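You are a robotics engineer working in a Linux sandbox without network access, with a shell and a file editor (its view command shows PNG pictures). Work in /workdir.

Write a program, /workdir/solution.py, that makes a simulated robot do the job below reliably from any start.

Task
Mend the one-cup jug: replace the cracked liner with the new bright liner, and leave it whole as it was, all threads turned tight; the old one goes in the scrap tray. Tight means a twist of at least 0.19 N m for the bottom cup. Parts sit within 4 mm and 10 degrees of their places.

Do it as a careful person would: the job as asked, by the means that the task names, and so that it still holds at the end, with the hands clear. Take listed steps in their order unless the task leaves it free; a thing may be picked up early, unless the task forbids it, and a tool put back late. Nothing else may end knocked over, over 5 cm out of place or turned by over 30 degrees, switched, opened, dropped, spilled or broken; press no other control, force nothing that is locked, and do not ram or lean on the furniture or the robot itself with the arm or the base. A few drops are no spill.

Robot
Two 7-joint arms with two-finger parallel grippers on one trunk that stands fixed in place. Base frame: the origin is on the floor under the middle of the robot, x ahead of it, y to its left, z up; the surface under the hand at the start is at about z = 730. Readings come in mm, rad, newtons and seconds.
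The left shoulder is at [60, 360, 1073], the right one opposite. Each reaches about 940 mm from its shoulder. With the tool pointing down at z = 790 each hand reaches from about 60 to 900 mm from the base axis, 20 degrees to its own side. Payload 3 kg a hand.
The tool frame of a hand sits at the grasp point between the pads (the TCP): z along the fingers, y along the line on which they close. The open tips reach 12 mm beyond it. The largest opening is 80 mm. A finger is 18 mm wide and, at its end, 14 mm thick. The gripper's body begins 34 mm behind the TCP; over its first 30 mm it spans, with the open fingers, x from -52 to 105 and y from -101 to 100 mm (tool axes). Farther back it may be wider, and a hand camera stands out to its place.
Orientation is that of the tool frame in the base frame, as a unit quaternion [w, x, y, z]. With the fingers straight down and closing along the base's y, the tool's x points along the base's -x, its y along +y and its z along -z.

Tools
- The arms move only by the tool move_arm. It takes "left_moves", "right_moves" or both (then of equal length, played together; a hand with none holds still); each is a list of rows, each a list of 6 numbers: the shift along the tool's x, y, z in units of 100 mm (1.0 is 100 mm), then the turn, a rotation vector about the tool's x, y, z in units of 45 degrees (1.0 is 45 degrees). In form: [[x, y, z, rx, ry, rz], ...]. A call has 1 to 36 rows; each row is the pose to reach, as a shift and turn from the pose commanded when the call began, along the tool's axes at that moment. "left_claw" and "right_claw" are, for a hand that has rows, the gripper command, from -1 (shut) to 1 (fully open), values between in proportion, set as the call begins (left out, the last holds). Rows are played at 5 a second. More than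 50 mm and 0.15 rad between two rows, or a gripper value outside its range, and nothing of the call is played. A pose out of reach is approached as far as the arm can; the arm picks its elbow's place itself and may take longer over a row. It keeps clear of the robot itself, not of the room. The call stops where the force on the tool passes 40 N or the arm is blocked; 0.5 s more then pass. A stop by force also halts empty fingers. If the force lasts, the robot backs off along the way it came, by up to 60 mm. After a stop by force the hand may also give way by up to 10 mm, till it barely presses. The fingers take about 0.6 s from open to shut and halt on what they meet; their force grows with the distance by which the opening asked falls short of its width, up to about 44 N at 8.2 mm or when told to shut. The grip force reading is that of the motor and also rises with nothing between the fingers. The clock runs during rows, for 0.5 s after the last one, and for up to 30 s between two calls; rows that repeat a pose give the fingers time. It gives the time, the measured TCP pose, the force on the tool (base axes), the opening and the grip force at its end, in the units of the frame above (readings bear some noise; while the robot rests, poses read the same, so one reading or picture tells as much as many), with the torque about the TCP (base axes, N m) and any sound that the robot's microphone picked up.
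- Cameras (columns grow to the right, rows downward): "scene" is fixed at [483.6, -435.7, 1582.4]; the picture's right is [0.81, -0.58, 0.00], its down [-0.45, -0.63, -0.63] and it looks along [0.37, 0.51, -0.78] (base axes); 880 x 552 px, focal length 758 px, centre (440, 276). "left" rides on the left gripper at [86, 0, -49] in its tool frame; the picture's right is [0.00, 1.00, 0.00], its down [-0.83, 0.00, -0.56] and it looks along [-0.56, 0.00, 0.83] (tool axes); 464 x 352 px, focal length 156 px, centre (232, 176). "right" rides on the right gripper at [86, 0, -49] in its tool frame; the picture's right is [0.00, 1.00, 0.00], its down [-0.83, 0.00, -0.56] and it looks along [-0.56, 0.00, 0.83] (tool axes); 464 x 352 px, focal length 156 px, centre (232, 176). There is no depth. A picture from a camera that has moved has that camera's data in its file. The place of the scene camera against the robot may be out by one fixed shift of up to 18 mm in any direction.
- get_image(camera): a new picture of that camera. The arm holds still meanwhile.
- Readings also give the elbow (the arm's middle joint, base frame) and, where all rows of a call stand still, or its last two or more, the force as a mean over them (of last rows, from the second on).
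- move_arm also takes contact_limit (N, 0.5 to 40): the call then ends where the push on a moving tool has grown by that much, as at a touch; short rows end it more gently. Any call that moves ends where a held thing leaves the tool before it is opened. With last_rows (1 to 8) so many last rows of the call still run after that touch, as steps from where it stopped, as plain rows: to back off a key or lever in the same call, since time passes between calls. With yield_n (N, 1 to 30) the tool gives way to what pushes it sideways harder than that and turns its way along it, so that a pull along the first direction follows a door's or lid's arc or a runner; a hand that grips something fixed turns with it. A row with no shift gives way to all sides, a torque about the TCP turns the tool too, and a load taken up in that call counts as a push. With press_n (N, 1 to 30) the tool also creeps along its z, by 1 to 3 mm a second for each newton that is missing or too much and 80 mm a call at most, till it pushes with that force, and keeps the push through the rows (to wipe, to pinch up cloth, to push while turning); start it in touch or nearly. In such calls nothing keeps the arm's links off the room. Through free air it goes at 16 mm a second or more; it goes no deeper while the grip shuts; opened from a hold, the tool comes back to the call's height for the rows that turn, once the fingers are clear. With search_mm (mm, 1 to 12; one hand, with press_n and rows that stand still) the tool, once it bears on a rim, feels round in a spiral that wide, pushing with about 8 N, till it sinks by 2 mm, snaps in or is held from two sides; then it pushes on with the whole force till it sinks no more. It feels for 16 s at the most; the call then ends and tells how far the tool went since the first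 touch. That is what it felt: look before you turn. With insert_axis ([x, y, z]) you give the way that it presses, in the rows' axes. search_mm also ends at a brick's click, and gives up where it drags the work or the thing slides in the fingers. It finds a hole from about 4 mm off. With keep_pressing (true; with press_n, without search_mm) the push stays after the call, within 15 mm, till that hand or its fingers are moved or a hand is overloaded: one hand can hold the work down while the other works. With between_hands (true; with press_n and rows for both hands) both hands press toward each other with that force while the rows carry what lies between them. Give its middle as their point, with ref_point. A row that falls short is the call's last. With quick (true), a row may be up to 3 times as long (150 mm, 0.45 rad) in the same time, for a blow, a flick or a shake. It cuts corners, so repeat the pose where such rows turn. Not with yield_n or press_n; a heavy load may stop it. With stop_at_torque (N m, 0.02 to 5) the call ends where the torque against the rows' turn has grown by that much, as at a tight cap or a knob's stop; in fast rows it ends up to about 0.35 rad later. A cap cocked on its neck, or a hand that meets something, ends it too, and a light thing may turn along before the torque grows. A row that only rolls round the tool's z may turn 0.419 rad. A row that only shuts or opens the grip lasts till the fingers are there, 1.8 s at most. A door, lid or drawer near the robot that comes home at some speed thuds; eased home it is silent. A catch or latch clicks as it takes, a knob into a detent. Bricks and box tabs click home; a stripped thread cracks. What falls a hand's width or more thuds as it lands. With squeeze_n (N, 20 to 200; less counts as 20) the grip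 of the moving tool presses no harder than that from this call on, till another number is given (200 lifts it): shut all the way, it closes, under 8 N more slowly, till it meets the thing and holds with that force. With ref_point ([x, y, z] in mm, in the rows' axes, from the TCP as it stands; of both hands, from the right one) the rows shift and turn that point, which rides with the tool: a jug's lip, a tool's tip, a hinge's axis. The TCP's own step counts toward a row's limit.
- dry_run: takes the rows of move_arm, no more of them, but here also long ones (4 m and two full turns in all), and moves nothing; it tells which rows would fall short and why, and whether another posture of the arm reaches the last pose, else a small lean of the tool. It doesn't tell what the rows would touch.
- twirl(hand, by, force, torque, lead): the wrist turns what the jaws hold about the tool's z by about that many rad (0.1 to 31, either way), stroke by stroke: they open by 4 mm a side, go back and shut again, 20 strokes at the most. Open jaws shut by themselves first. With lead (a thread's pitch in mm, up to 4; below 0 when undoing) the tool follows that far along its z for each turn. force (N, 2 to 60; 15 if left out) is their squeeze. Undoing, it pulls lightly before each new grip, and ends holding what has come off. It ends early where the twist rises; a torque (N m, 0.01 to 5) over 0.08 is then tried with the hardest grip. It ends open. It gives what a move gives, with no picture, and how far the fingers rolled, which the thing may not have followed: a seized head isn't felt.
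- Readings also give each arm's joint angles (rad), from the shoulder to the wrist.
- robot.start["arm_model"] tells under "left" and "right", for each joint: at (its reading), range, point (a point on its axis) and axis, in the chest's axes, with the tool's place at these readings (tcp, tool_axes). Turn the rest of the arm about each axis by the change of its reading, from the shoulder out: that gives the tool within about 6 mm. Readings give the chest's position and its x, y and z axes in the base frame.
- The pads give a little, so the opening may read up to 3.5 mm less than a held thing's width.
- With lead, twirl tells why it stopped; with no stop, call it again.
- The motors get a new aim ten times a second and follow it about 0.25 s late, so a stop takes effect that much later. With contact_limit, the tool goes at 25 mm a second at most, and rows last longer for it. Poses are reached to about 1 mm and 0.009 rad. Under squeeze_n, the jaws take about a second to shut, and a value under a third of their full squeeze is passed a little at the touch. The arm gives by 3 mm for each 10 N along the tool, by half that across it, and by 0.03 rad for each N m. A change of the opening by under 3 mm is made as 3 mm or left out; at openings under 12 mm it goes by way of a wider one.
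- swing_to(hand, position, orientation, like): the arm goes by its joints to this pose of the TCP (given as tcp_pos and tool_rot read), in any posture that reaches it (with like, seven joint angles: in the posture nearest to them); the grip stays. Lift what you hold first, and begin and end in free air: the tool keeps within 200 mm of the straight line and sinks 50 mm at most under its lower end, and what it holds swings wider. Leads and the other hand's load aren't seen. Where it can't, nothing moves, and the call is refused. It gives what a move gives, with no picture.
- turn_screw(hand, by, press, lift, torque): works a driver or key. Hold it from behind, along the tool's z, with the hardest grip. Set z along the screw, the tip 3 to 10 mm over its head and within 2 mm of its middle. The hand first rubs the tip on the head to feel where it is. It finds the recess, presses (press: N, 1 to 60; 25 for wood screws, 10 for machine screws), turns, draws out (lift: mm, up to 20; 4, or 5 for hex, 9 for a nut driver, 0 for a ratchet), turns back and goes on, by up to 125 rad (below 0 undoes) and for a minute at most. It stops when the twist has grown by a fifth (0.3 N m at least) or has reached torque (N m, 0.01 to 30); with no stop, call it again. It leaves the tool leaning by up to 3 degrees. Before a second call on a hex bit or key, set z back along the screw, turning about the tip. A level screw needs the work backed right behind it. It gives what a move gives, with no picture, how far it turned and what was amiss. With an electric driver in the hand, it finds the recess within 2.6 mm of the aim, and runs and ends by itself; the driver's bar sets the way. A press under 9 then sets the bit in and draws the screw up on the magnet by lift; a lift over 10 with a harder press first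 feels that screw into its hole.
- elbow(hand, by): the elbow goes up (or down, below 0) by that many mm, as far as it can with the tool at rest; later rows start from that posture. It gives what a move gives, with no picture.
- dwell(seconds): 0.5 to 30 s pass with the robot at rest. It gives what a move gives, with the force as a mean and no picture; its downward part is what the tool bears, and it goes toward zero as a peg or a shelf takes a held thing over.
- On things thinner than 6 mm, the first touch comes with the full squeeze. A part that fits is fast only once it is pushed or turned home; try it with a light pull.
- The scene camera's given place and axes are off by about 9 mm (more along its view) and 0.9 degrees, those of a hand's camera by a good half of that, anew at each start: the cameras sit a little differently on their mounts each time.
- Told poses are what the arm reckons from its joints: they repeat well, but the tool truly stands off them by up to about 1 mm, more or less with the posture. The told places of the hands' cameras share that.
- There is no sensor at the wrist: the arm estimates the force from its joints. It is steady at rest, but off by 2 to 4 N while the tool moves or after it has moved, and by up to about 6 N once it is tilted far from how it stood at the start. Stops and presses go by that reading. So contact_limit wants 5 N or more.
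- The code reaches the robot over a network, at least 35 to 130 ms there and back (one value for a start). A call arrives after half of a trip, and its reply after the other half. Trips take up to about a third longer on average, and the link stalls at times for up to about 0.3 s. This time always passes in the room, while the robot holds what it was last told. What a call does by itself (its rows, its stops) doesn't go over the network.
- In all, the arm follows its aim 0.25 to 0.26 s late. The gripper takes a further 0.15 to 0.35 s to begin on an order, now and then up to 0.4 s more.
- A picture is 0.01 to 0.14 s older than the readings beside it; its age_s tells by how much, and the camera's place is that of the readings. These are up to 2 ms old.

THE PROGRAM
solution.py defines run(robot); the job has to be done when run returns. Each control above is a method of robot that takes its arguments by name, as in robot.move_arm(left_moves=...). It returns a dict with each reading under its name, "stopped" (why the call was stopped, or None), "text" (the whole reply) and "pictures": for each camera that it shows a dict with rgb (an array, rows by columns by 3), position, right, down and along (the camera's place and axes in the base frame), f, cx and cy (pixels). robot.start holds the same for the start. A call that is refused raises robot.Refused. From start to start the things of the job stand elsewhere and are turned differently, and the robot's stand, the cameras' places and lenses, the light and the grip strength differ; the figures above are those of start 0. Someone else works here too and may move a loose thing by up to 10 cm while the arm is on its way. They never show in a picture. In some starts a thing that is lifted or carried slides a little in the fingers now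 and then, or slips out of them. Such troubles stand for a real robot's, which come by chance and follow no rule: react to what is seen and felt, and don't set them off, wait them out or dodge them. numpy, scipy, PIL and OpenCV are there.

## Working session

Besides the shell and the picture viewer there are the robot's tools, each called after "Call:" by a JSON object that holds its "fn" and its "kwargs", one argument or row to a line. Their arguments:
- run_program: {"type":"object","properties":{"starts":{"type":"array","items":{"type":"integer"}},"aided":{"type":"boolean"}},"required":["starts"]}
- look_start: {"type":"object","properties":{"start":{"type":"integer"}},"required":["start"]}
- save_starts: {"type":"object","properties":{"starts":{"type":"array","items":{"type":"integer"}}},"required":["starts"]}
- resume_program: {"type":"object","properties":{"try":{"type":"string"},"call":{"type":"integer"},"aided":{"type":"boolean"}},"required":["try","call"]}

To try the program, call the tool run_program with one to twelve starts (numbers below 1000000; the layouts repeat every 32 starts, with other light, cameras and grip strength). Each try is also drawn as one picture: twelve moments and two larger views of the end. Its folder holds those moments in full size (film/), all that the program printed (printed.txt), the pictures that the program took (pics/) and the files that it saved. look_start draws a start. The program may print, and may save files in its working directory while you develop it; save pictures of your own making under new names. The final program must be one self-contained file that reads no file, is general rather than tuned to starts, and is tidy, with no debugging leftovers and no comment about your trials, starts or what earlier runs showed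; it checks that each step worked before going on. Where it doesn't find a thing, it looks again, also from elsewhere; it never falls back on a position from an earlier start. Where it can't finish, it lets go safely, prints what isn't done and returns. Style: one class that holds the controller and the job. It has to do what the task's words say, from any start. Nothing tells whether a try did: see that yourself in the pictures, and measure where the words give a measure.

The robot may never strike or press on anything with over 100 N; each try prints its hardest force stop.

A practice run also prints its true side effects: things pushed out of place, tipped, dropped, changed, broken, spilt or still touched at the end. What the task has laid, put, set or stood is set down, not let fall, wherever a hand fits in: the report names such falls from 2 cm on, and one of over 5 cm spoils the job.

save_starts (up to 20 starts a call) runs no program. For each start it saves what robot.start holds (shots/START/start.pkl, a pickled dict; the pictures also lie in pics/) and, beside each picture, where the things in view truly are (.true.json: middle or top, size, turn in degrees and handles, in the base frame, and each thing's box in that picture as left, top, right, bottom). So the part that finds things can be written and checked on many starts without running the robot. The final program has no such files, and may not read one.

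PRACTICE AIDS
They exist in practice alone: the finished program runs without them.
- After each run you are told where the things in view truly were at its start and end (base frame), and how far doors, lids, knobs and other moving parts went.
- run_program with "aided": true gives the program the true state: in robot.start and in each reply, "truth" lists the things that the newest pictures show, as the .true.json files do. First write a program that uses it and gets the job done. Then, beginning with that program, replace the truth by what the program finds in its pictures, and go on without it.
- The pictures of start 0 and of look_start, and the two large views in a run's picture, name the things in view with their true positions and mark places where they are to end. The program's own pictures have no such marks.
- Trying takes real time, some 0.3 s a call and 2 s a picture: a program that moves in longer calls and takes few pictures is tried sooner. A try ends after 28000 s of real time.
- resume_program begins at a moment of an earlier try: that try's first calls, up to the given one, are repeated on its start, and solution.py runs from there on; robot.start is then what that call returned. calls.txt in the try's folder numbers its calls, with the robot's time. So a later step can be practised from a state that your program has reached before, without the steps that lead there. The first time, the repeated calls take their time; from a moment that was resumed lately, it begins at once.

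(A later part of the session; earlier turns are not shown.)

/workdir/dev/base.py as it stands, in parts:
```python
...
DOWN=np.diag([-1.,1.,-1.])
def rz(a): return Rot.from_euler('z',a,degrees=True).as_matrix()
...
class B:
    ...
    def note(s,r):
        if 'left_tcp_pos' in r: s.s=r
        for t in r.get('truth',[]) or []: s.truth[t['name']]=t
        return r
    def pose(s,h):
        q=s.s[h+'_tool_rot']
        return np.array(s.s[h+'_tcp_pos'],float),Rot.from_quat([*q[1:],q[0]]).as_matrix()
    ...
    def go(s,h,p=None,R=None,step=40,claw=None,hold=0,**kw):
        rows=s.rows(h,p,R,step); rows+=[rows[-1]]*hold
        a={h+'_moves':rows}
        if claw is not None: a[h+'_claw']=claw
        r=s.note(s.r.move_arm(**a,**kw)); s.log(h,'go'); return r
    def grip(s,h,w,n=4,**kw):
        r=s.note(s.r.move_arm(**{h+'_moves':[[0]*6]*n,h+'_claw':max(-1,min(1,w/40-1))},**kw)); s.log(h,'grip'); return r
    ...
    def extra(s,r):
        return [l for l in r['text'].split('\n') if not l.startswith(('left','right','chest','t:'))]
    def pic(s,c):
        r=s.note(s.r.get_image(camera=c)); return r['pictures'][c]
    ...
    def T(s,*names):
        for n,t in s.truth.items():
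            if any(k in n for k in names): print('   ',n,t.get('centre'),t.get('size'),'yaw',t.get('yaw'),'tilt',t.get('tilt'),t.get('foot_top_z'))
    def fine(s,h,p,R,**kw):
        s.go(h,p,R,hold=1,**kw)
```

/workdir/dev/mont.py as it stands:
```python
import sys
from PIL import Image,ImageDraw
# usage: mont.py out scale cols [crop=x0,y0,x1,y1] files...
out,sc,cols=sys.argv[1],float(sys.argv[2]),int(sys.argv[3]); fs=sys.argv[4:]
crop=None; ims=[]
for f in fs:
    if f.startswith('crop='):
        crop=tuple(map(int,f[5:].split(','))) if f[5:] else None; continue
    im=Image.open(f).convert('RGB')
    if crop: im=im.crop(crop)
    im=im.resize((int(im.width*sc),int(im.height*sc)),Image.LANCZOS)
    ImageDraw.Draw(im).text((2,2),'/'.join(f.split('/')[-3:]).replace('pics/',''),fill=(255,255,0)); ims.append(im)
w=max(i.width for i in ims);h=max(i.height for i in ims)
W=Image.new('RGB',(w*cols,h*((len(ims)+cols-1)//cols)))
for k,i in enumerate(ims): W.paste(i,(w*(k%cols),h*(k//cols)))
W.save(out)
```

```bash
cd /workdir; cat > dev/e11.py <<'E'
def run(robot):
    b=B(robot); h='left'
    log=b.log; b.log=lambda *a:None
    J=np.array([708.,30.])
    def st(tag,hh,*names):
        r=b.s; b.pic(hh); print(tag,r['t'],r[hh+'_tcp_pos'],r[hh+'_width'],r[hh+'_grip_force'],r[hh+'_ft_force'],(r['stopped'] or '')[:70]); b.T(*names)
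    b.go('right',[450,-250,1000],None)
    SIDE=np.array([[0,0,-1],[-1,0,0],[0,1,0]],float).T
    print(np.linalg.det(SIDE))
    b.go('right',[520,-300,1000],DOWN,claw=1)
    b.go('right',[520,-300,1000],rz(90)@DOWN); log('right','a')
    b.go('right',[520,-200,945],SIDE); log('right','side'); print(b.s['right_joint angles'])
    b.pic(h); c=np.array(b.truth['cracked liner']['centre'][:2])
    b.go(h,[*c,915],DOWN,claw=0.5); b.fine(h,[*c,885.5],DOWN,step=5,contact_limit=8); b.fine(h,[*c,885.5],DOWN); b.grip(h,0,n=3,squeeze_n=30); st('took',h,'cracked')
    b.go(h,[*J,1012],DOWN,step=10); st('up',h,'cracked','centring')
    b.go(h,[520,-60,1012],DOWN,step=20,hold=1); st('over',h,'cracked')
    b.pic('right'); b.pic('scene')
    b.go('right',[520,-60,945],SIDE,step=15,hold=1); log('right','in'); b.pic('right');b.pic('scene')
    b.grip('right',0,n=3,squeeze_n=30); log('right','grip'); b.grip(h,70); b.go(h,[520,-60,1060],DOWN); b.go(h,[560,200,1060],DOWN)
    st('handed','right','cracked')
    b.go('right',[600,-200,950],rz(90)@DOWN,step=20); st('down','right','cracked','tray')
    t=b.truth['scrap tray']; R=rz(t['yaw']+180)@DOWN; c=np.array(t['centre'][:2])
    b.go('right',[*c,900],R); st('abv','right','cracked'); b.go('right',[*c,775],R); b.go('right',[*c,752],R,step=2,contact_limit=6); st('set','right','cracked'); b.grip('right',60); b.go('right',[*c,950],R); st('left','right','cracked','tray')
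    b.go('right',[480,-330,1050],DOWN)
    b.pic(h); c=np.array(b.truth['bright liner']['centre'][:2])
    b.go(h,[*c,900],DOWN,claw=0.8); b.fine(h,[*c,856],DOWN,step=5,contact_limit=8); b.grip(h,0,n=3,squeeze_n=30); st('new',h,'bright')
    b.go(h,[*c,1015],DOWN,step=10); st('up',h,'bright'); b.fine(h,[*J,1012],DOWN,step=20); st('over',h,'bright','centring')
    b.go(h,[*J,960],DOWN,step=5,contact_limit=8); st('in',h,'bright','centring')
    b.go(h,[*J,884],DOWN,step=5,contact_limit=8); st('in',h,'bright','centring')
    b.grip(h,60); st('rel',h,'bright','centring'); b.go(h,[*J,920],DOWN);  st('rel',h,'bright','centring')
E
cat dev/base.py dev/e11.py > solution.py
```

```text
(no output)
```

Call:
{"fn": "resume_program", "kwargs": {
  "try": "010_start1",
  "call": 64,
  "aided": true
}}

```text
start 1: the program ran to its end; ended at 245 s after 52 calls; force stops 0; side effects: none; picture: runs/016_start1/film.png
truly, at the start (base frame, mm): one-cup jug middle [708.0, 10.0, 802.0], turned -90.0 degrees; bright liner middle [672.0, 218.0, 799.0], turned -151.0 degrees; bottom cup middle [708.0, 30.0, 885.0], turned -90.0 degrees; scrap top [738.0, -228.0, 734.0], turned -108.0 degrees; scrap tray middle [738.0, -228.0, 747.0], turned -108.0 degrees
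truly, at the end (base frame, mm): one-cup jug middle [716.0, 12.0, 802.0], turned -62.0 degrees; bright liner middle [706.0, 29.0, 823.0], turned -150.0 degrees; centring ring middle [706.0, 29.0, 868.0], turned -61.0 degrees; cracked liner middle [741.0, -224.0, 758.0], turned -18.0 degrees; scrap top [738.0, -228.0, 734.0], turned -108.0 degrees; leaflet middle [966.0, -21.0, 973.0], turned -88.0 degrees; scrap tray middle [738.0, -228.0, 747.0], turned -108.0 degrees
 27.2 [1.6, 0.3, -0.7] 
    cracked liner [520.0, -60.0, 949.0] [47.0, 47.0, 138.0] yaw -61.0 tilt 0 [880.0, 1018.0]
down 209.4 [600.5, -200.0, 950.0] 45.8 27.4 [0.7, -1.2, -0.3] 
    cracked liner [600.0, -195.0, 950.0] [47.0, 47.0, 138.0] yaw -1.0 tilt 90 [918.0, 982.0]
    scrap tray [738.0, -228.0, 747.0] [190.0, 110.0, 35.0] yaw -108.0 tilt 0 [730.0, 765.0]
abv 210.8 [737.2, -226.8, 899.6] 45.8 27.2 [-0.3, -1.1, 0.5] 
    cracked liner [738.0, -222.0, 899.0] [47.0, 47.0, 138.0] yaw -18.0 tilt 90 [867.0, 931.0]
set 215.5 [739.1, -228.1, 757.2] 45.8 27.5 [0.2, 0.7, 1.3] stopped in row 12 (right hand): the force on the tool changed by as mu
    cracked liner [741.0, -224.0, 757.0] [47.0, 47.0, 138.0] yaw -18.0 tilt 90 [725.0, 789.0]
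left 218.7 [737.8, -226.6, 949.6] 59.8 0.1 [2.5, -2.0, 0.5] 
    cracked liner [741.0, -224.0, 758.0] [47.0, 47.0, 138.0] yaw -18.0 tilt 90 [725.0, 790.0]
    scrap tray [738.0, -228.0, 747.0] [190.0, 110.0, 35.0] yaw -108.0 tilt 0 [730.0, 765.0]
new 228.9 [672.6, 219.0, 855.4] 45.8 27.4 [-1.6, -0.8, 0.1] 
    bright liner [672.0, 218.0, 799.0] [47.0, 47.0, 138.0] yaw -151.0 tilt 0 [730.0, 868.0]
up 232.7 [671.9, 217.6, 1014.6] 45.8 27.5 [-0.8, 0.1, -1.5] 
    bright liner [671.0, 217.0, 958.0] [47.0, 47.0, 138.0] yaw -151.0 tilt 0 [889.0, 1027.0]
over 235.6 [707.7, 29.2, 1011.8] 45.8 27.6 [0.2, 0.1, -2.2] 
    bright liner [707.0, 29.0, 956.0] [47.0, 47.0, 138.0] yaw -151.0 tilt 1 [886.0, 1025.0]
    centring ring [707.0, 30.0, 868.0] [58.0, 58.0, 11.0] yaw -61.0 tilt 0 [862.0, 873.0]
in 238.4 [707.5, 30.8, 960.5] 45.8 27.4 [0.3, 0.6, -0.5] 
    bright liner [707.0, 30.0, 904.0] [47.0, 47.0, 138.0] yaw -151.0 tilt 0 [835.0, 973.0]
    centring ring [707.0, 30.0, 868.0] [58.0, 58.0, 11.0] yaw -61.0 tilt 0 [862.0, 873.0]
in 242.2 [707.7, 29.1, 885.4] 45.8 27.4 [-1.2, -0.8, 2.8] 
    bright liner [707.0, 29.0, 829.0] [47.0, 47.0, 138.0] yaw -151.0 tilt 1 [760.0, 898.0]
    centring ring [707.0, 29.0, 867.0] [58.0, 58.0, 11.0] yaw -61.0 tilt 0 [862.0, 873.0]
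rel 244.1 [707.7, 28.9, 884.0] 59.8 0.0 [-1.9, -0.1, -0.8] 
    bright liner [706.0, 29.0, 823.0] [47.0, 47.0, 138.0] yaw -150.0 tilt 0 [754.0, 892.0]
    centring ring [706.0, 29.0, 868.0] [58.0, 58.0, 11.0] yaw -61.0 tilt 0 [862.0, 873.0]
rel 245.0 [708.4, 30.9, 920.4] 59.8 0.0 [0.6, 0.4, 0.2] 
    bright liner [706.0, 29.0, 823.0] [47.0, 47.0, 138.0] yaw -150.0 tilt 0 [754.0, 892.0]
    centring ring [706.0, 29.0, 868.0] [58.0, 58.0, 11.0] yaw -61.0 tilt 0 [862.0, 873.0]
```

View /workdir/runs/016_start1/film.png

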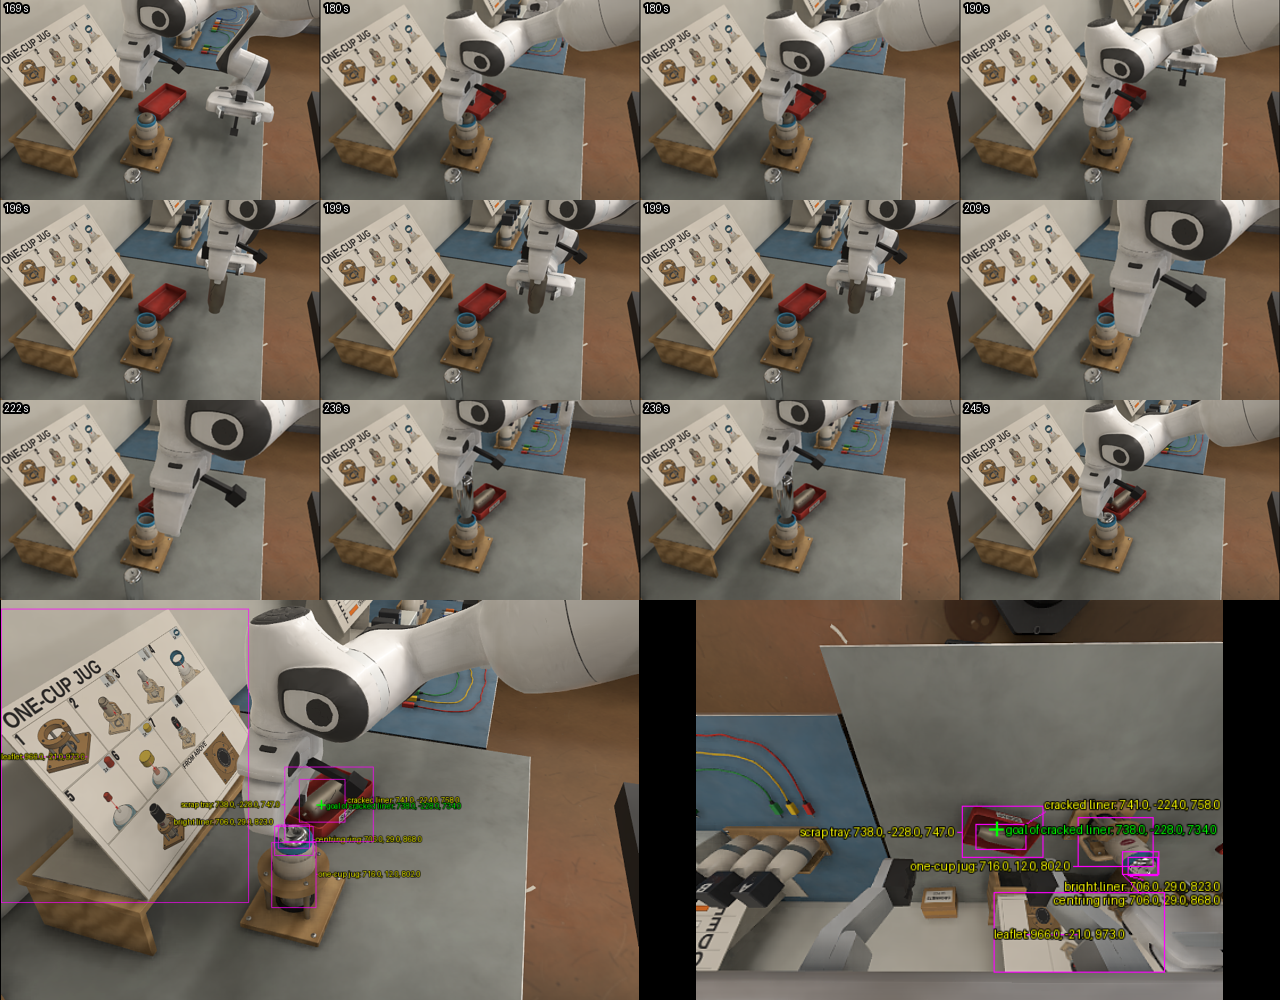

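```bash
cd /workdir; head -20 runs/016_start1/printed.txt | cut -c1-250; ls runs/016_start1/pics | grep png | tail -22 | tr '\n' ' '; tail -3 runs/016_start1/calls.txt | cut -c1-200
```

```text
1.0
a right t 179.7 [519.9, -299.7, 1000.1] [-0.001, 0.708, -0.706, 0.002] F [1.2, -1.7, -0.6] T [0.2, 0.07, -0.04] w 80.0 g 0.0 stop None []
side right t 183.0 [520.2, -200.5, 945.5] [0.499, -0.499, 0.503, 0.499] F [2.5, -0.7, 1.1] T [-0.12, -0.07, 0.14] w 80.0 g 0.2 stop None []
[0.225, 0.382, -0.346, 2.346, 1.538, 1.723, -2.712]
took 189.5 [707.0, 29.7, 885.4] 45.0 25.4 [-1.0, 0.6, -0.9] 
    cracked liner [707.0, 30.0, 823.0] [47.0, 47.0, 138.0] yaw -62.0 tilt 0 [754.0, 892.0]
up 192.8 [707.4, 30.2, 1011.8] 45.0 24.9 [-0.7, -0.1, -1.4] 
    centring ring [707.0, 30.0, 868.0] [58.0, 58.0, 11.0] yaw -61.0 tilt 0 [862.0, 873.0]
    cracked liner [707.0, 30.0, 949.0] [47.0, 47.0, 138.0] yaw -61.0 tilt 0 [880.0, 1018.0]
over 195.8 [519.9, -59.9, 1011.9] 45.0 24.4 [-1.8, -0.3, -1.4] 
    cracked liner [520.0, -60.0, 949.0] [47.0, 47.0, 138.0] yaw -61.0 tilt 0 [880.0, 1019.0]
in right t 198.8 [519.3, -59.1, 945.2] [-0.5, 0.5, -0.5, -0.5] F [2.2, 1.0, 0.9] T [0.01, -0.02, 0.06] w 80.0 g 0.1 stop None []
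grip right t 201.5 [519.4, -59.3, 945.1] [0.499, -0.501, 0.499, 0.501] F [2.6, 2.0, 0.7] T [0.03, -0.02, 0.12] w 45.8 g 26.9 stop None []
handed 206.2 [519.5, -59.5, 944.9] 45.8 27.2 [1.6, 0.3, -0.7] 
    cracked liner [520.0, -60.0, 949.0] [47.0, 47.0, 138.0] yaw -61.0 tilt 0 [880.0, 1018.0]
down 209.4 [600.5, -200.0, 950.0] 45.8 27.4 [0.7, -1.2, -0.3] 
    cracked liner [600.0, -195.0, 950.0] [47.0, 47.0, 138.0] yaw -1.0 tilt 90 [918.0, 982.0]
    scrap tray [738.0, -228.0, 747.0] [190.0, 110.0, 35.0] yaw -108.0 tilt 0 [730.0, 765.0]
abv 210.8 [737.2, -226.8, 899.6] 45.8 27.2 [-0.3, -1.1, 0.5] 
    cracked liner [738.0, -222.0, 899.0] [47.0, 47.0, 138.0] yaw -18.0 tilt 90 [867.0, 931.0]
086_left.png 092_left.png 094_left.png 096_left.png 097_right.png 098_scene.png 100_right.png 101_scene.png 106_right.png 109_right.png 111_right.png 114_right.png 117_right.png 120_left.png 124_left.png 126_left.png 129_left.png 131_left.png 133_left.png 135_left.png 137_left.png 114 244.1 s get_image
115 245.0 s move_arm
116 245.1 s get_image
```

```bash
cd /workdir; cat > dev/e12.py <<'E'
def run(robot):
    b=B(robot); h='left'
    log=b.log; b.log=lambda *a:None
    J=np.array([708.,30.])
    def st(tag,hh,*names):
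        r=b.s; b.pic(hh); print(tag,r['t'],r[hh+'_tcp_pos'],r[hh+'_width'],r[hh+'_grip_force'],r[hh+'_ft_force'],r[hh+'_torque'][2],(r['stopped'] or '')[:70]); b.T(*names)
    def exact(p,R,**kw):
        b.fine(h,p,R,**kw)
    b.go(h,[*J,930],DOWN,claw=0.5)
    for a in (0,90):
        R=rz(-a)@DOWN; b.go(h,[*J,930],R); exact([*J,886],R,step=10); exact([*J,886],R); b.grip(h,0,n=2,squeeze_n=20); st('centre',h,'bright','centring'); b.grip(h,60); b.go(h,[*J,930],R)
    st('centred',h,'bright','centring')
    b.go(h,[*J,1000],DOWN); b.go(h,[497,250,1000],DOWN); b.go(h,[497,250,800],DOWN,claw=-0.25); b.pic(h); c=np.array(b.truth['tip cap']['centre'][:2])
    exact([*c,743.5],DOWN,step=10); b.grip(h,0,n=2,squeeze_n=20); st('cap',h,'tip cap')
    b.go(h,[*c,930],DOWN,step=15); st('up',h,'tip cap'); b.go(h,[*J,930],DOWN); exact([*J,912],DOWN); st('over',h,'tip cap','bright')
    for d in (3,2,1,0):
        L=np.array(b.truth['bright liner']['centre'][:2])
        exact([L[0],L[1]+d,910],DOWN); b.go(h,[L[0],L[1]+d,893],DOWN,step=1,contact_limit=5); st('down %d'%d,h,'tip cap','bright'); b.go(h,b.pose(h)[0]+[0,0,12],DOWN)
    b.go(h,[*L,893],DOWN,step=1,contact_limit=5); b.grip(h,30); b.go(h,[*J,930],DOWN); st('cap on',h,'tip cap','bright')
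    b.go(h,[*J,1000],DOWN); b.go(h,[537,379,1000],DOWN); b.go(h,[537,379,850],rz(90)@DOWN,claw=0.4); b.pic(h); b.T('pad','cup')
E
cat dev/base.py dev/e12.py > solution.py
```

```text
(no output)
```

Call:
{"fn": "resume_program", "kwargs": {
  "try": "016_start1",
  "call": 116,
  "aided": true
}}

```text
start 1: the program ran to its end; ended at 320 s after 52 calls; force stops 0; side effects: none; picture: runs/017_start1/film.png
truly, at the start (base frame, mm): one-cup jug middle [708.0, 10.0, 802.0], turned -90.0 degrees; bright liner middle [672.0, 218.0, 799.0], turned -151.0 degrees; bottom cup middle [708.0, 30.0, 885.0], turned -90.0 degrees; scrap top [738.0, -228.0, 734.0], turned -108.0 degrees; scrap tray middle [738.0, -228.0, 747.0], turned -108.0 degrees
truly, at the end (base frame, mm): one-cup jug middle [717.0, 12.0, 802.0], turned -62.0 degrees; bright liner middle [706.0, 29.0, 823.0], turned -150.0 degrees; centring ring middle [706.0, 29.0, 868.0], turned -61.0 degrees; tip cap middle [707.0, 29.0, 890.0], turned -68.0 degrees; pressure pad middle [537.0, 379.0, 738.0], turned -62.0 degrees; bottom cup middle [431.0, 382.0, 764.0], turned 89.0 degrees; cracked liner middle [741.0, -224.0, 758.0], turned -18.0 degrees; scrap top [738.0, -228.0, 734.0], turned -108.0 degrees; pump bellows middle [658.0, 475.0, 744.0], turned -90.0 degrees; pump spring middle [733.0, 470.0, 743.0], turned -90.0 degrees; press cap middle [813.0, 450.0, 737.0], turned -90.0 degrees; pump collar middle [823.0, 540.0, 741.0], turned -90.0 degrees; neck seal middle [663.0, 735.0, 734.0], turned -90.0 degrees; push plate middle [823.0, 635.0, 744.0], turned -90.0 degrees; scrap tray middle [738.0, -228.0, 747.0], turned -108.0 degrees
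 -1.1] -0.1 
    bright liner [706.0, 29.0, 823.0] [47.0, 47.0, 138.0] yaw -150.0 tilt 0 [754.0, 892.0]
    centring ring [706.0, 29.0, 868.0] [58.0, 58.0, 11.0] yaw -61.0 tilt 0 [862.0, 873.0]
cap 276.6 [497.0, 249.5, 743.6] 13.1 17.1 [0.4, 0.0, -0.6] -0.04 
    tip cap [498.0, 249.0, 737.0] [14.0, 14.0, 12.0] yaw -67.0 tilt 1 [731.0, 743.0]
up 279.9 [496.6, 249.2, 929.7] 13.1 17.7 [-1.5, 0.0, -0.2] -0.03 
    tip cap [497.0, 249.0, 923.0] [14.0, 14.0, 12.0] yaw -68.0 tilt 1 [917.0, 929.0]
over 283.1 [707.4, 30.3, 911.5] 13.1 17.7 [0.1, 0.1, -0.2] 0.0 
    bright liner [706.0, 29.0, 823.0] [47.0, 47.0, 138.0] yaw -150.0 tilt 0 [754.0, 892.0]
    tip cap [708.0, 30.0, 905.0] [14.0, 14.0, 12.0] yaw -68.0 tilt 1 [899.0, 911.0]
down 3 288.2 [706.2, 31.6, 897.2] 13.1 16.8 [-1.5, 0.2, 0.8] -0.15 stopped in row 18 (left hand): the force on the tool changed by as muc
    bright liner [706.0, 30.0, 823.0] [47.0, 47.0, 138.0] yaw -150.0 tilt 1 [754.0, 893.0]
    tip cap [707.0, 31.0, 890.0] [14.0, 14.0, 12.0] yaw -68.0 tilt 1 [884.0, 897.0]
down 2 293.9 [706.3, 31.0, 896.9] 13.1 17.1 [-1.6, -0.4, 1.3] -0.05 stopped in row 16 (left hand): the force on the tool changed by as muc
    bright liner [706.0, 30.0, 823.0] [47.0, 47.0, 138.0] yaw -150.0 tilt 1 [754.0, 893.0]
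    tip cap [707.0, 31.0, 890.0] [14.0, 14.0, 12.0] yaw -68.0 tilt 1 [884.0, 896.0]
down 1 299.8 [706.0, 29.7, 896.9] 13.1 16.6 [-1.6, 0.7, -0.2] 0.01 stopped in row 18 (left hand): the force on the tool changed by as muc
    bright liner [706.0, 29.0, 823.0] [47.0, 47.0, 138.0] yaw -150.0 tilt 0 [754.0, 892.0]
    tip cap [707.0, 29.0, 890.0] [14.0, 14.0, 12.0] yaw -68.0 tilt 1 [884.0, 896.0]
down 0 306.2 [706.2, 29.1, 897.0] 13.1 17.3 [-0.8, -0.5, -1.1] -0.16 stopped in row 18 (left hand): the force on the tool changed by as muc
    bright liner [706.0, 29.0, 823.0] [47.0, 47.0, 138.0] yaw -150.0 tilt 0 [754.0, 892.0]
    tip cap [707.0, 29.0, 890.0] [14.0, 14.0, 12.0] yaw -68.0 tilt 1 [884.0, 896.0]
cap on 313.0 [708.6, 30.6, 929.7] 30.1 0.1 [-0.9, 0.4, -0.6] -0.18 
    bright liner [706.0, 29.0, 823.0] [47.0, 47.0, 138.0] yaw -150.0 tilt 0 [754.0, 892.0]
    tip cap [707.0, 29.0, 890.0] [14.0, 14.0, 12.0] yaw -68.0 tilt 0 [884.0, 896.0]
    one-cup jug [717.0, 12.0, 802.0] [107.0, 66.0, 120.0] yaw -62.0 tilt 0 [742.0, 862.0]
    bottom cup [431.0, 382.0, 764.0] [66.0, 66.0, 68.0] yaw 89.0 tilt 0 [730.0, 798.0]
    pressure pad [537.0, 379.0, 738.0] [38.0, 38.0, 16.0] yaw -62.0 tilt 0 [730.0, 746.0]
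```

```bash
cd /workdir; head -8 runs/017_start1/printed.txt | cut -c1-150; tail -1 runs/017_start1/calls.txt; cat > dev/e13.py <<'E'
def run(robot):
    b=B(robot); h='left'
    log=b.log; b.log=lambda *a:None
    J=np.array([708.,30.])
    def st(tag,hh,*names):
        r=b.s; b.pic(hh); print(tag,r['t'],r[hh+'_tcp_pos'],r[hh+'_width'],r[hh+'_grip_force'],r[hh+'_ft_force'],r[hh+'_torque'][2],(r['stopped'] or '')[:70]); 
        for n in names: t=b.truth[n]; print('     ',n,t['centre'],t['yaw'],t['tilt'])
    def exact(p,R,**kw):
        b.fine(h,p,R,**kw)
    c=np.array([537,379.]); R=rz(0)@DOWN
    b.go(h,[*c,850],rz(180-1)@DOWN) if 0 else None
    b.go(h,[*c,850],rz(45)@DOWN); R=rz(35)@DOWN
    exact([*c,746],R,step=10,contact_limit=8); b.grip(h,0,n=2,squeeze_n=20); st('pad',h,'pressure pad')
    b.go(h,[*c,940],R,step=15); b.go(h,[*J,940],DOWN); exact([*J,917],DOWN); st('over',h,'pressure pad','tip cap')
    for d in (4,3,2):
        L=np.array(b.truth['bright liner']['centre'][:2])
        exact([L[0],L[1]+d,915],DOWN); b.go(h,[L[0],L[1]+d,895],DOWN,step=1,contact_limit=5); st('down %d'%d,h,'pressure pad','tip cap'); b.go(h,b.pose(h)[0]+[0,0,15],DOWN)
    b.go(h,[*J,915],DOWN);b.go(h,[*J,895],DOWN,step=1,contact_limit=5); b.grip(h,55); b.go(h,[*J,930],DOWN); st('pad on',h,'pressure pad','tip cap','bright liner','centring ring')
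    c=np.array([431,382.]); b.go(h,[*J,1000],DOWN); b.go(h,[*c,1000],DOWN,claw=0.8); exact([*c,797],DOWN,step=15); b.grip(h,0,n=2,squeeze_n=30); st('cup',h,'bottom cup')
    b.go(h,[*c,990],DOWN,step=15); b.go(h,[*J,990],DOWN); exact([*J,975],DOWN); st('over',h,'bottom cup')
    b.go(h,[*J,915],DOWN,step=2,contact_limit=6); st('cup down',h,'bottom cup','centring ring')
E
cat dev/base.py dev/e13.py > solution.py
```

```text
centre 251.5 [708.4, 30.0, 885.6] 44.6 19.7 [-0.7, 0.3, -0.9] -0.11 
    bright liner [706.0, 29.0, 823.0] [47.0, 47.0, 138.0] yaw -150.0 tilt 0 [754.0, 892.0]
    centring ring [706.0, 29.0, 868.0] [58.0, 58.0, 11.0] yaw -61.0 tilt 0 [862.0, 873.0]
centre 262.6 [707.8, 29.7, 886.2] 44.5 19.8 [-1.3, 0.1, -0.2] -0.09 
    bright liner [707.0, 29.0, 823.0] [47.0, 47.0, 138.0] yaw -150.0 tilt 1 [754.0, 893.0]
    centring ring [707.0, 29.0, 868.0] [58.0, 58.0, 11.0] yaw -61.0 tilt 0 [862.0, 873.0]
centred 265.2 [707.9, 30.6, 929.6] 60.5 0.1 [-0.2, -0.1, -1.1] -0.1 
    bright liner [706.0, 29.0, 823.0] [47.0, 47.0, 138.0] yaw -150.0 tilt 0 [754.0, 892.0]
168 319.8 s get_image
```

Call:
{"fn": "resume_program", "kwargs": {
  "try": "017_start1",
  "call": 168,
  "aided": true
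}}

```text
start 1: the program ran to its end; ended at 380 s after 36 calls; force stops 0; side effects: rw cup is still touched; picture: runs/018_start1/film.png
truly, at the start (base frame, mm): one-cup jug middle [708.0, 10.0, 802.0], turned -90.0 degrees; bright liner middle [672.0, 218.0, 799.0], turned -151.0 degrees; bottom cup middle [708.0, 30.0, 885.0], turned -90.0 degrees; scrap top [738.0, -228.0, 734.0], turned -108.0 degrees; scrap tray middle [738.0, -228.0, 747.0], turned -108.0 degrees
truly, at the end (base frame, mm): one-cup jug middle [717.0, 12.0, 802.0], turned -62.0 degrees; centring ring middle [706.0, 29.0, 868.0], turned -61.0 degrees; bottom cup middle [709.0, 29.0, 907.0], turned 89.0 degrees; cracked liner middle [741.0, -224.0, 758.0], turned -18.0 degrees; scrap top [738.0, -228.0, 734.0], turned -108.0 degrees; leaflet middle [966.0, -21.0, 973.0], turned -88.0 degrees; scrap tray middle [738.0, -228.0, 747.0], turned -108.0 degrees
pad 329.4 [537.0, 379.0, 745.5] 36.2 19.4 [1.0, 1.1, 0.1] -0.05 
      pressure pad [537.0, 379.0, 738.0] -62.0 0
over 336.2 [707.5, 28.9, 916.2] 36.2 19.8 [-1.1, 0.7, -1.1] -0.16 
      pressure pad [707.0, 29.0, 909.0] -97.0 0
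      tip cap [707.0, 29.0, 890.0] -68.0 0
down 4 339.7 [706.6, 33.0, 911.4] 36.2 20.4 [-0.9, -0.1, -0.3] 0.02 stopped in row 10 (left hand): the force on the tool changed by as muc
      pressure pad [707.0, 33.0, 904.0] -97.0 0
      tip cap [707.0, 29.0, 890.0] -68.0 0
down 3 344.2 [706.3, 31.3, 910.0] 36.2 19.8 [-0.8, 0.3, 1.1] -0.07 stopped in row 10 (left hand): the force on the tool changed by as muc
      pressure pad [706.0, 31.0, 902.0] -97.0 1
      tip cap [707.0, 29.0, 890.0] -68.0 0
down 2 350.7 [706.3, 31.0, 899.6] 36.2 19.3 [-0.9, 0.6, -0.9] 0.03 stopped in row 21 (left hand): the force on the tool changed by as muc
      pressure pad [706.0, 31.0, 892.0] -97.0 0
      tip cap [707.0, 29.0, 890.0] -68.0 0
pad on 357.4 [707.4, 30.8, 929.7] 55.0 0.1 [0.5, 0.3, -0.8] -0.17 
      pressure pad [705.0, 28.0, 892.0] -96.0 0
      tip cap [707.0, 29.0, 890.0] -68.0 0
      bright liner [706.0, 29.0, 823.0] -150.0 0
      centring ring [706.0, 29.0, 868.0] -61.0 0
cup 367.2 [430.8, 382.7, 796.5] 51.0 25.2 [0.1, 0.4, 0.5] -0.07 
      bottom cup [431.0, 382.0, 764.0] 89.0 0
over 374.5 [708.0, 30.8, 974.8] 51.0 25.1 [-0.2, 0.0, 0.0] -0.16 
      bottom cup [709.0, 30.0, 943.0] 89.0 0
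cup down 379.5 [708.7, 30.1, 939.3] 51.0 24.8 [0.3, 0.1, -0.3] 0.09 stopped in row 22 (left hand): the force on the tool changed by as muc
      bottom cup [709.0, 29.0, 907.0] 89.0 1
      centring ring [706.0, 29.0, 868.0] -61.0 0
```

```bash
cd /workdir; tail -1 runs/018_start1/calls.txt; cat > dev/e14.py <<'E'
def run(robot):
    b=B(robot); h='left'
    log=b.log; b.log=lambda *a:None
    J=np.array([708.,30.])
    def st(tag,hh,*names):
        r=b.s; b.pic(hh); print(tag,r['t'],r[hh+'_tcp_pos'],r[hh+'_width'],r[hh+'_grip_force'],r[hh+'_ft_force'],r[hh+'_torque'][2],(r['stopped'] or '')[:200],b.extra(r)); 
        for n in names: t=b.truth.get(n); print('     ',n,t and (t['centre'],t['yaw'],t['tilt']))
    b.fine(h,[706,29.5,945],DOWN); b.go(h,[706,29.5,934],DOWN,step=1,contact_limit=6); st('a',h,'bottom cup','centring ring')
    b.go(h,[707.3,30,932],DOWN,step=1,contact_limit=6); st('b',h,'bottom cup','centring ring')
    b.go(h,[707.3,30,915],DOWN,step=1,contact_limit=6); st('c',h,'bottom cup','centring ring')
    print(b.s['left joints allow a turn about the tool\'s z of'] if 'left joints allow a turn about the tool\'s z of' in b.s else b.s.keys())
    for k in range(3):
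        r=b.note(robot.twirl(hand=h,by=22,force=20,lead=3,torque=0.25)); st('tw',h,'bottom cup','one-cup jug'); print(r[h+'_tool_rot'])
        if r['stopped']: break
E
cat dev/base.py dev/e14.py > solution.py
```

```text
204 379.5 s get_image
```

Call:
{"fn": "resume_program", "kwargs": {
  "try": "018_start1",
  "call": 204,
  "aided": true
}}

```text
start 1: the program ran to its end; ended at 453 s after 9 calls; force stops 0; side effects: none; picture: runs/019_start1/film.png
truly, at the start (base frame, mm): one-cup jug middle [708.0, 10.0, 802.0], turned -90.0 degrees; bright liner middle [672.0, 218.0, 799.0], turned -151.0 degrees; bottom cup middle [708.0, 30.0, 885.0], turned -90.0 degrees; scrap top [738.0, -228.0, 734.0], turned -108.0 degrees; scrap tray middle [738.0, -228.0, 747.0], turned -108.0 degrees
truly, at the end (base frame, mm): one-cup jug middle [700.0, 10.0, 802.0], turned -114.0 degrees; bottom cup middle [708.0, 29.0, 885.0], turned -142.0 degrees; cracked liner middle [741.0, -224.0, 758.0], turned -18.0 degrees; scrap top [738.0, -228.0, 734.0], turned -108.0 degrees; leaflet middle [966.0, -21.0, 973.0], turned -88.0 degrees; scrap tray middle [738.0, -228.0, 747.0], turned -108.0 degrees
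a 383.5 [705.6, 29.4, 933.6] 51.0 25.3 [0.1, -0.2, -1.0] 0.04  []
      bottom cup ([706.0, 29.0, 901.0], 90.0, 1)
      centring ring ([706.0, 30.0, 868.0], -61.0, 0)
b 384.7 [707.9, 29.9, 932.6] 51.0 25.1 [-1.1, 0.1, 0.2] 0.03  []
      bottom cup ([708.0, 30.0, 900.0], 90.0, 1)
      centring ring ([707.0, 29.0, 868.0], -61.0, 0)
c 388.0 [707.4, 30.0, 924.6] 51.0 25.1 [-0.4, -0.1, 0.8] 0.01 stopped in row 13 (left hand): the force on the tool changed by as much as was asked; the commanded pose now lies on the row's line, as far along as the tool got ["stopped in row 13 (left hand): the force on the tool changed by as much as was asked; the commanded pose now lies on the row's line, as far along as the tool got"]
      bottom cup ([708.0, 30.0, 892.0], 89.0, 0)
      centring ring ([707.0, 29.0, 868.0], -63.0, 0)
[4.363, -1.92]
tw 452.4 [707.4, 29.1, 919.0] 65.8 0.1 [0.0, -0.2, -2.3] -0.08 the twist at the wrist rose to the torque asked for ['fingers rolled: 15.743', 'strokes: 7', 'stopped: the twist at the wrist rose to the torque asked for']
      bottom cup ([708.0, 29.0, 885.0], -142.0, 0)
      one-cup jug ([700.0, 10.0, 802.0], -114.0, 0)
[0.0, 0.998, 0.067, 0.002]
```

```bash
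cd /workdir; tail -1 runs/019_start1/calls.txt; cat > dev/e15.py <<'E'
def run(robot):
    b=B(robot); h='left'
    log=b.log; b.log=lambda *a:None
    J=np.array([708.,30.])
    def st(tag):
        r=b.s; b.pic('right'); b.pic('scene'); p,R=b.pose(h)
        print(tag,round(np.degrees(np.arctan2(R[1,1],R[0,1])),1),r[h+'_width'],r[h+'_grip_force'],r[h+'_torque'][2],(r['stopped'] or '')[:50],[l for l in b.extra(r) if 'sound' in l or 'crack' in l],b.truth['bottom cup']['yaw'],b.truth['one-cup jug']['yaw'])
    p,R=b.pose(h); b.go(h,[*J,919],DOWN); st('o'); b.grip(h,0,n=3,squeeze_n=200); st('g')
    a=0
    for d in [3]*4+[-3]*4+[-3]*16+[-6]*8:
        a+=d; b.go(h,[*J,919],rz(a)@DOWN,hold=2); st(a)
E
cat dev/base.py dev/e15.py > solution.py
```

```text
213 452.5 s get_image
```

Call:
{"fn": "resume_program", "kwargs": {
  "try": "019_start1",
  "call": 213,
  "aided": true
}}

```text
start 1: the program ran to its end; ended at 502 s after 102 calls; force stops 0; side effects: rw cup is still touched; picture: runs/020_start1/film.png
truly, at the start (base frame, mm): one-cup jug middle [708.0, 10.0, 802.0], turned -90.0 degrees; bright liner middle [672.0, 218.0, 799.0], turned -151.0 degrees; bottom cup middle [708.0, 30.0, 885.0], turned -90.0 degrees; scrap top [738.0, -228.0, 734.0], turned -108.0 degrees; scrap tray middle [738.0, -228.0, 747.0], turned -108.0 degrees
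truly, at the end (base frame, mm): one-cup jug middle [699.0, 11.0, 802.0], turned -119.0 degrees; bottom cup middle [708.0, 28.0, 885.0], turned -149.0 degrees; cracked liner middle [741.0, -224.0, 758.0], turned -18.0 degrees; scrap top [738.0, -228.0, 734.0], turned -108.0 degrees; leaflet middle [966.0, -21.0, 973.0], turned -88.0 degrees; scrap tray middle [738.0, -228.0, 747.0], turned -108.0 degrees
o 90.5 65.8 0.1 -0.1  [] -142.0 -114.0
g 90.3 50.2 41.8 -0.04  [] -142.0 -114.0
3 92.7 50.2 41.4 -0.09  [] -140.0 -112.0
6 95.8 50.2 41.7 -0.15  [] -137.0 -109.0
9 98.9 50.2 41.8 -0.15  [] -133.0 -105.0
12 102.3 50.2 41.7 -0.02  [] -130.0 -102.0
9 99.1 50.2 41.6 -0.01  [] -133.0 -105.0
6 95.8 50.2 42.1 -0.04  [] -136.0 -108.0
3 93.0 50.2 41.9 -0.1  [] -139.0 -111.0
0 90.0 50.2 41.8 -0.01  [] -142.0 -114.0
-3 86.9 50.2 41.9 -0.04  [] -146.0 -118.0
-6 84.6 50.2 41.6 0.32  [] -148.0 -118.0
-9 83.3 50.2 41.6 1.4  [] -149.0 -119.0
-12 77.4 50.7 41.8 1.19  [] -149.0 -119.0
-15 74.6 50.7 41.7 0.9  [] -149.0 -119.0
-18 71.7 50.2 41.9 0.9  [] -149.0 -119.0
-21 68.5 50.2 41.6 0.49  [] -149.0 -119.0
-24 66.3 50.1 41.3 0.76  [] -149.0 -119.0
-27 63.8 50.1 40.9 1.06  [] -149.0 -119.0
-30 60.5 50.2 41.9 1.52  [] -149.0 -119.0
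-33 56.5 50.6 41.4 1.27  [] -149.0 -119.0
-36 54.3 50.7 42.1 1.22  [] -149.0 -119.0
-39 50.4 50.6 42.2 1.0  [] -149.0 -119.0
-42 47.8 50.4 42.1 0.9  [] -149.0 -119.0
-45 44.8 50.2 41.5 0.67  [] -149.0 -119.0
-48 42.7 49.9 40.6 1.1  [] -149.0 -119.0
-54 36.3 50.4 42.0 1.21  [] -149.0 -119.0
-60 29.7 50.7 41.9 0.98  [] -149.0 -119.0
-66 23.3 50.2 41.9 0.69  [] -149.0 -119.0
-72 19.0 50.1 41.3 1.13  [] -149.0 -119.0
-78 11.9 50.6 42.0 1.25  [] -149.0 -119.0
-84 5.5 50.6 41.9 0.86  [] -149.0 -119.0
-90 -0.2 50.2 41.2 0.73  [] -149.0 -119.0
-96 -4.8 50.1 41.1 1.36  [] -149.0 -119.0
```

```bash
cd /workdir; tail -5 runs/019_start1/calls.txt; cat > dev/e16.py <<'E'
def run(robot):
    b=B(robot); h='left'
    log=b.log; b.log=lambda *a:None
    J=np.array([707.5,29.5])
    def st(tag):
        r=b.s; b.pic('right'); b.pic('scene'); p,R=b.pose(h); c=b.truth['bottom cup']; j=b.truth['one-cup jug']
        print(tag,p[2],r[h+'_width'],r[h+'_torque'][2],(r['stopped'] or '')[:30],[l for l in b.extra(r) if 'sound' in l or 'crack' in l],c['yaw'],j['yaw'],c['yaw']-j['yaw'],c['centre'][2])
    r=b.note(robot.twirl(hand=h,by=13,force=20,lead=3,torque=0.25)); st('tw'); print(b.extra(r))
    p,R=b.pose(h); b.go(h,[*J,918],rz(90)@DOWN); st('o'); b.grip(h,0,n=3,squeeze_n=200); st('g')
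    a=90
    for d in [-10]*6+[-5]*30:
        a+=d; b.go(h,[*J,918],rz(a)@DOWN,hold=2); st(a)
        if b.s[h+'_torque'][2]>1: break
    for k in range(3):
        b.go(h,[*J,918],rz(a+2*k+2)@DOWN,hold=2); st('back')
E
cat dev/base.py dev/e16.py > solution.py
```

```text
209 384.8 s get_image
210 388.0 s move_arm
211 388.1 s get_image
212 452.4 s twirl
213 452.5 s get_image
```

Call:
{"fn": "resume_program", "kwargs": {
  "try": "019_start1",
  "call": 211,
  "aided": true
}}

```text
start 1: the program ran to its end; ended at 481 s after 126 calls; force stops 1, the hardest at 42 N; side effects: rw cup is still touched; picture: runs/021_start1/film.png
truly, at the start (base frame, mm): one-cup jug middle [708.0, 10.0, 802.0], turned -90.0 degrees; bright liner middle [672.0, 218.0, 799.0], turned -151.0 degrees; bottom cup middle [708.0, 30.0, 885.0], turned -90.0 degrees; scrap top [738.0, -228.0, 734.0], turned -108.0 degrees; scrap tray middle [738.0, -228.0, 747.0], turned -108.0 degrees
truly, at the end (base frame, mm): one-cup jug middle [707.0, 9.0, 802.0], turned -91.0 degrees; bottom cup middle [707.0, 28.0, 888.0], turned -149.0 degrees; cracked liner middle [741.0, -224.0, 758.0], turned -18.0 degrees; scrap top [738.0, -228.0, 734.0], turned -108.0 degrees; leaflet middle [966.0, -21.0, 973.0], turned -88.0 degrees; scrap tray middle [738.0, -228.0, 747.0], turned -108.0 degrees
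tw 920.4 65.1 -0.01  [] 65.0 -117.0 182.0 886.0
['fingers rolled: 13.003', 'strokes: 5']
o 917.8 65.3 0.01  [] 57.0 -115.0 172.0 886.0
g 919.1 50.2 -0.07  [] 59.0 -114.0 173.0 886.0
80 919.1 50.2 -0.06  [] 59.0 -114.0 173.0 886.0
70 919.1 50.2 -0.07  [] 59.0 -114.0 173.0 886.0
60 919.1 50.2 -0.07  [] 59.0 -114.0 173.0 886.0
50 919.1 50.2 -0.06  [] 59.0 -114.0 173.0 886.0
40 919.1 50.2 -0.06  [] 59.0 -114.0 173.0 886.0
30 919.1 50.2 -0.06  [] 59.0 -114.0 173.0 886.0
25 919.1 50.2 -0.06  [] 59.0 -114.0 173.0 886.0
20 919.1 50.2 -0.07  [] 59.0 -114.0 173.0 886.0
15 919.1 50.2 -0.08  [] 59.0 -114.0 173.0 886.0
10 919.1 50.2 -0.05  [] 59.0 -114.0 173.0 886.0
5 919.1 50.2 -0.05  [] 59.0 -114.0 173.0 886.0
0 919.1 50.2 -0.06  [] 59.0 -114.0 173.0 886.0
-5 919.1 50.2 -0.05  [] 59.0 -114.0 173.0 886.0
-10 919.1 50.2 -0.07  [] 59.0 -114.0 173.0 886.0
-15 919.1 50.2 -0.08  [] 59.0 -114.0 173.0 886.0
-20 919.1 50.2 -0.06  [] 59.0 -114.0 173.0 886.0
-25 919.1 50.2 -0.07  [] 59.0 -114.0 173.0 886.0
-30 919.1 50.2 -0.07  [] 59.0 -114.0 173.0 886.0
-35 919.1 50.2 -0.07  [] 59.0 -114.0 173.0 886.0
-40 919.1 50.2 -0.09  [] 59.0 -114.0 173.0 886.0
-45 919.1 50.2 -0.07  [] 59.0 -114.0 173.0 886.0
-50 919.1 50.2 -0.08  [] 59.0 -114.0 173.0 886.0
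-55 919.1 50.2 -0.07  [] 59.0 -114.0 173.0 886.0
-60 919.1 50.2 -0.08  [] 59.0 -114.0 173.0 886.0
-65 919.1 50.2 -0.08  [] 59.0 -114.0 173.0 886.0
-70 919.1 50.2 -0.08  [] 59.0 -114.0 173.0 886.0
-75 919.1 50.2 -0.08  [] 59.0 -114.0 173.0 886.0
-80 919.1 50.2 -0.08  [] 59.0 -114.0 173.0 886.0
-85 919.1 50.2 -0.07  [] 59.0 -114.0 173.0 886.0
-90 920.5 50.2 -0.09  [] -125.0 -92.0 -33.0 888.0
-95 920.6 50.2 0.07  [] -130.0 -94.0 -36.0 888.0
-100 920.5 50.2 0.01  [] -135.0 -94.0 -41.0 888.0
-105 920.6 50.2 -0.07  [] -140.0 -94.0 -46.0 888.0
-110 920.3 50.2 -0.04  [] -145.0 -94.0 -51.0 888.0
-115 920.2 50.2 -0.04  [] -150.0 -94.0 -56.0 888.0
-120 920.2 50.2 -0.06  [] -155.0 -94.0 -61.0 888.0
back 920.2 50.2 -0.12  [] -153.0 -94.0 -59.0 888.0
back 920.5 50.2 -0.17 stopped in row 2 (left hand):  [] -152.0 -94.0 -58.0 888.0
back 920.4 50.2 -0.14  [] -149.0 -91.0 -58.0 888.0
```

```bash
cd /workdir; cat > dev/e16.py <<'E'
def run(robot):
    b=B(robot); h='left'
    log=b.log; b.log=lambda *a:None
    J=np.array([707.5,29.5])
    def st(tag):
        r=b.s; b.pic('right'); b.pic('scene'); p,R=b.pose(h); c=b.truth['bottom cup']; j=b.truth['one-cup jug']
        print(tag,p[2],r[h+'_width'],r[h+'_torque'][2],(r['stopped'] or '')[:30],[l for l in b.extra(r) if 'sound' in l or 'crack' in l],c['yaw'],j['yaw'],c['yaw']-j['yaw'],c['centre'][2])
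    r=b.note(robot.twirl(hand=h,by=14.5,force=20,lead=3,torque=0.25)); st('tw'); print(b.extra(r),r['left_joint angles'],r['left_tool_rot'])
    b.grip(h,76); q=b.s['left_joint angles'][6]
    k=[k for k in b.s if 'allow' in k][0]; print(b.s[k])
    a=-(-b.s[k][1]-0.4); n=12
    b.note(robot.move_arm(left_moves=[[0,0,0,0,0,a*i/n/(np.pi/4)] for i in range(1,n+1)])); print(b.s[k],b.s['left_joint angles'])
    p,R0=b.pose(h); b.go(h,[*J,918],R0); b.grip(h,0,n=3,squeeze_n=200); st('g')
    a=0
    for d in [-10]*3+[-4]*30:
        a+=d; b.go(h,[*J,918],rz(a)@R0,hold=2); st(a)
        if b.s[h+'_torque'][2]>1: break
    for k in range(3):
        b.go(h,[*J,918],rz(a+2*k+2)@R0,hold=2); st('back')
E
cat dev/base.py dev/e16.py > solution.py
```

```text
(no output)
```

Call:
{"fn": "resume_program", "kwargs": {
  "try": "019_start1",
  "call": 211,
  "aided": true
}}

```text
start 1: the program ran to its end; ended at 494 s after 108 calls; force stops 0; side effects: rw cup is still touched; picture: runs/022_start1/film.png
truly, at the start (base frame, mm): one-cup jug middle [708.0, 10.0, 802.0], turned -90.0 degrees; bright liner middle [672.0, 218.0, 799.0], turned -151.0 degrees; bottom cup middle [708.0, 30.0, 885.0], turned -90.0 degrees; scrap top [738.0, -228.0, 734.0], turned -108.0 degrees; scrap tray middle [738.0, -228.0, 747.0], turned -108.0 degrees
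truly, at the end (base frame, mm): one-cup jug middle [699.0, 11.0, 802.0], turned -116.0 degrees; bottom cup middle [708.0, 26.0, 885.0], turned -145.0 degrees; cracked liner middle [741.0, -224.0, 758.0], turned -18.0 degrees; scrap top [738.0, -228.0, 734.0], turned -108.0 degrees; leaflet middle [966.0, -21.0, 973.0], turned -88.0 degrees; scrap tray middle [738.0, -228.0, 747.0], turned -108.0 degrees
tw 919.6 65.1 -0.03  [] -19.0 -115.0 96.0 886.0
['fingers rolled: 14.504', 'strokes: 6'] [0.284, 0.737, 0.251, 1.393, -0.188, 1.045, -1.381] [-0.003, 0.827, 0.562, -0.004]
[2.443, -3.84]
[5.934, -0.349] [0.707, 0.749, -0.319, 1.388, 0.251, 1.058, 1.841]
g 918.8 50.2 -0.08  [] -15.0 -112.0 97.0 886.0
-10 919.0 50.2 -0.1  [] -24.0 -113.0 89.0 886.0
-20 918.7 50.2 -0.07  [] -34.0 -115.0 81.0 886.0
-30 918.8 50.2 -0.03  [] -45.0 -115.0 70.0 886.0
-34 918.7 50.2 -0.08  [] -49.0 -115.0 66.0 886.0
-38 918.7 50.2 -0.13  [] -53.0 -115.0 62.0 885.0
-42 918.6 50.2 -0.03  [] -56.0 -115.0 59.0 885.0
-46 918.6 50.2 -0.02  [] -61.0 -115.0 54.0 885.0
-50 918.6 50.2 0.01  [] -65.0 -115.0 50.0 885.0
-54 918.5 50.2 -0.06  [] -69.0 -115.0 46.0 885.0
-58 918.5 50.2 0.01  [] -72.0 -115.0 43.0 885.0
-62 918.5 50.2 0.07  [] -77.0 -115.0 38.0 885.0
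-66 918.5 50.2 -0.07  [] -80.0 -113.0 33.0 885.0
-70 918.4 50.2 -0.08  [] -85.0 -113.0 28.0 885.0
-74 918.3 50.2 -0.05  [] -89.0 -113.0 24.0 885.0
-78 918.3 50.2 0.01  [] -92.0 -113.0 21.0 885.0
-82 918.3 50.2 -0.05  [] -97.0 -113.0 16.0 885.0
-86 918.3 50.2 -0.05  [] -101.0 -113.0 12.0 885.0
-90 918.3 50.2 -0.05  [] -104.0 -113.0 9.0 885.0
-94 918.2 50.2 0.14  [] -109.0 -113.0 4.0 885.0
-98 918.2 50.2 -0.08  [] -112.0 -113.0 1.0 885.0
-102 918.3 50.2 -0.05  [] -117.0 -113.0 -4.0 885.0
-106 918.2 50.2 -0.03  [] -120.0 -113.0 -7.0 885.0
-110 918.2 50.2 0.02  [] -124.0 -114.0 -10.0 885.0
-114 918.2 50.2 0.15  [] -129.0 -114.0 -15.0 885.0
-118 918.2 50.2 0.1  [] -133.0 -115.0 -18.0 885.0
-122 918.2 50.2 0.11  [] -136.0 -117.0 -19.0 885.0
-126 918.2 50.2 0.23  [] -140.0 -118.0 -22.0 885.0
-130 918.2 50.2 0.14  [] -144.0 -118.0 -26.0 885.0
-134 918.0 50.2 0.5  [] -148.0 -118.0 -30.0 885.0
-138 917.5 50.4 1.3  [] -149.0 -119.0 -30.0 885.0
back 917.4 50.4 1.15  [] -149.0 -119.0 -30.0 885.0
back 917.6 50.4 0.48  [] -148.0 -118.0 -30.0 885.0
back 917.7 50.4 -0.17  [] -145.0 -116.0 -29.0 885.0
```

```bash
cd /workdir; ls runs/018_start1/pics | grep left.png | tr '\n' ' '; ls runs/017_start1/pics | grep left.png | tr '\n' ' '; python dev/mont.py /tmp/m.png 1.0 3 runs/016_start1/pics/{120,124,126,129,137}_left.png runs/016_start1/pics/{097,111}_right.png runs/016_start1/pics/{086,094}_left.png
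```

```text
197_left.png 202_left.png 206_left.png 209_left.png 214_left.png 218_left.png 224_left.png 230_left.png 234_left.png 236_left.png 139_left.png 146_left.png 154_left.png 157_left.png 161_left.png 165_left.png 167_left.png 170_left.png 173_left.png 178_left.png 182_left.png 186_left.png 192_left.png 196_left.png 
```

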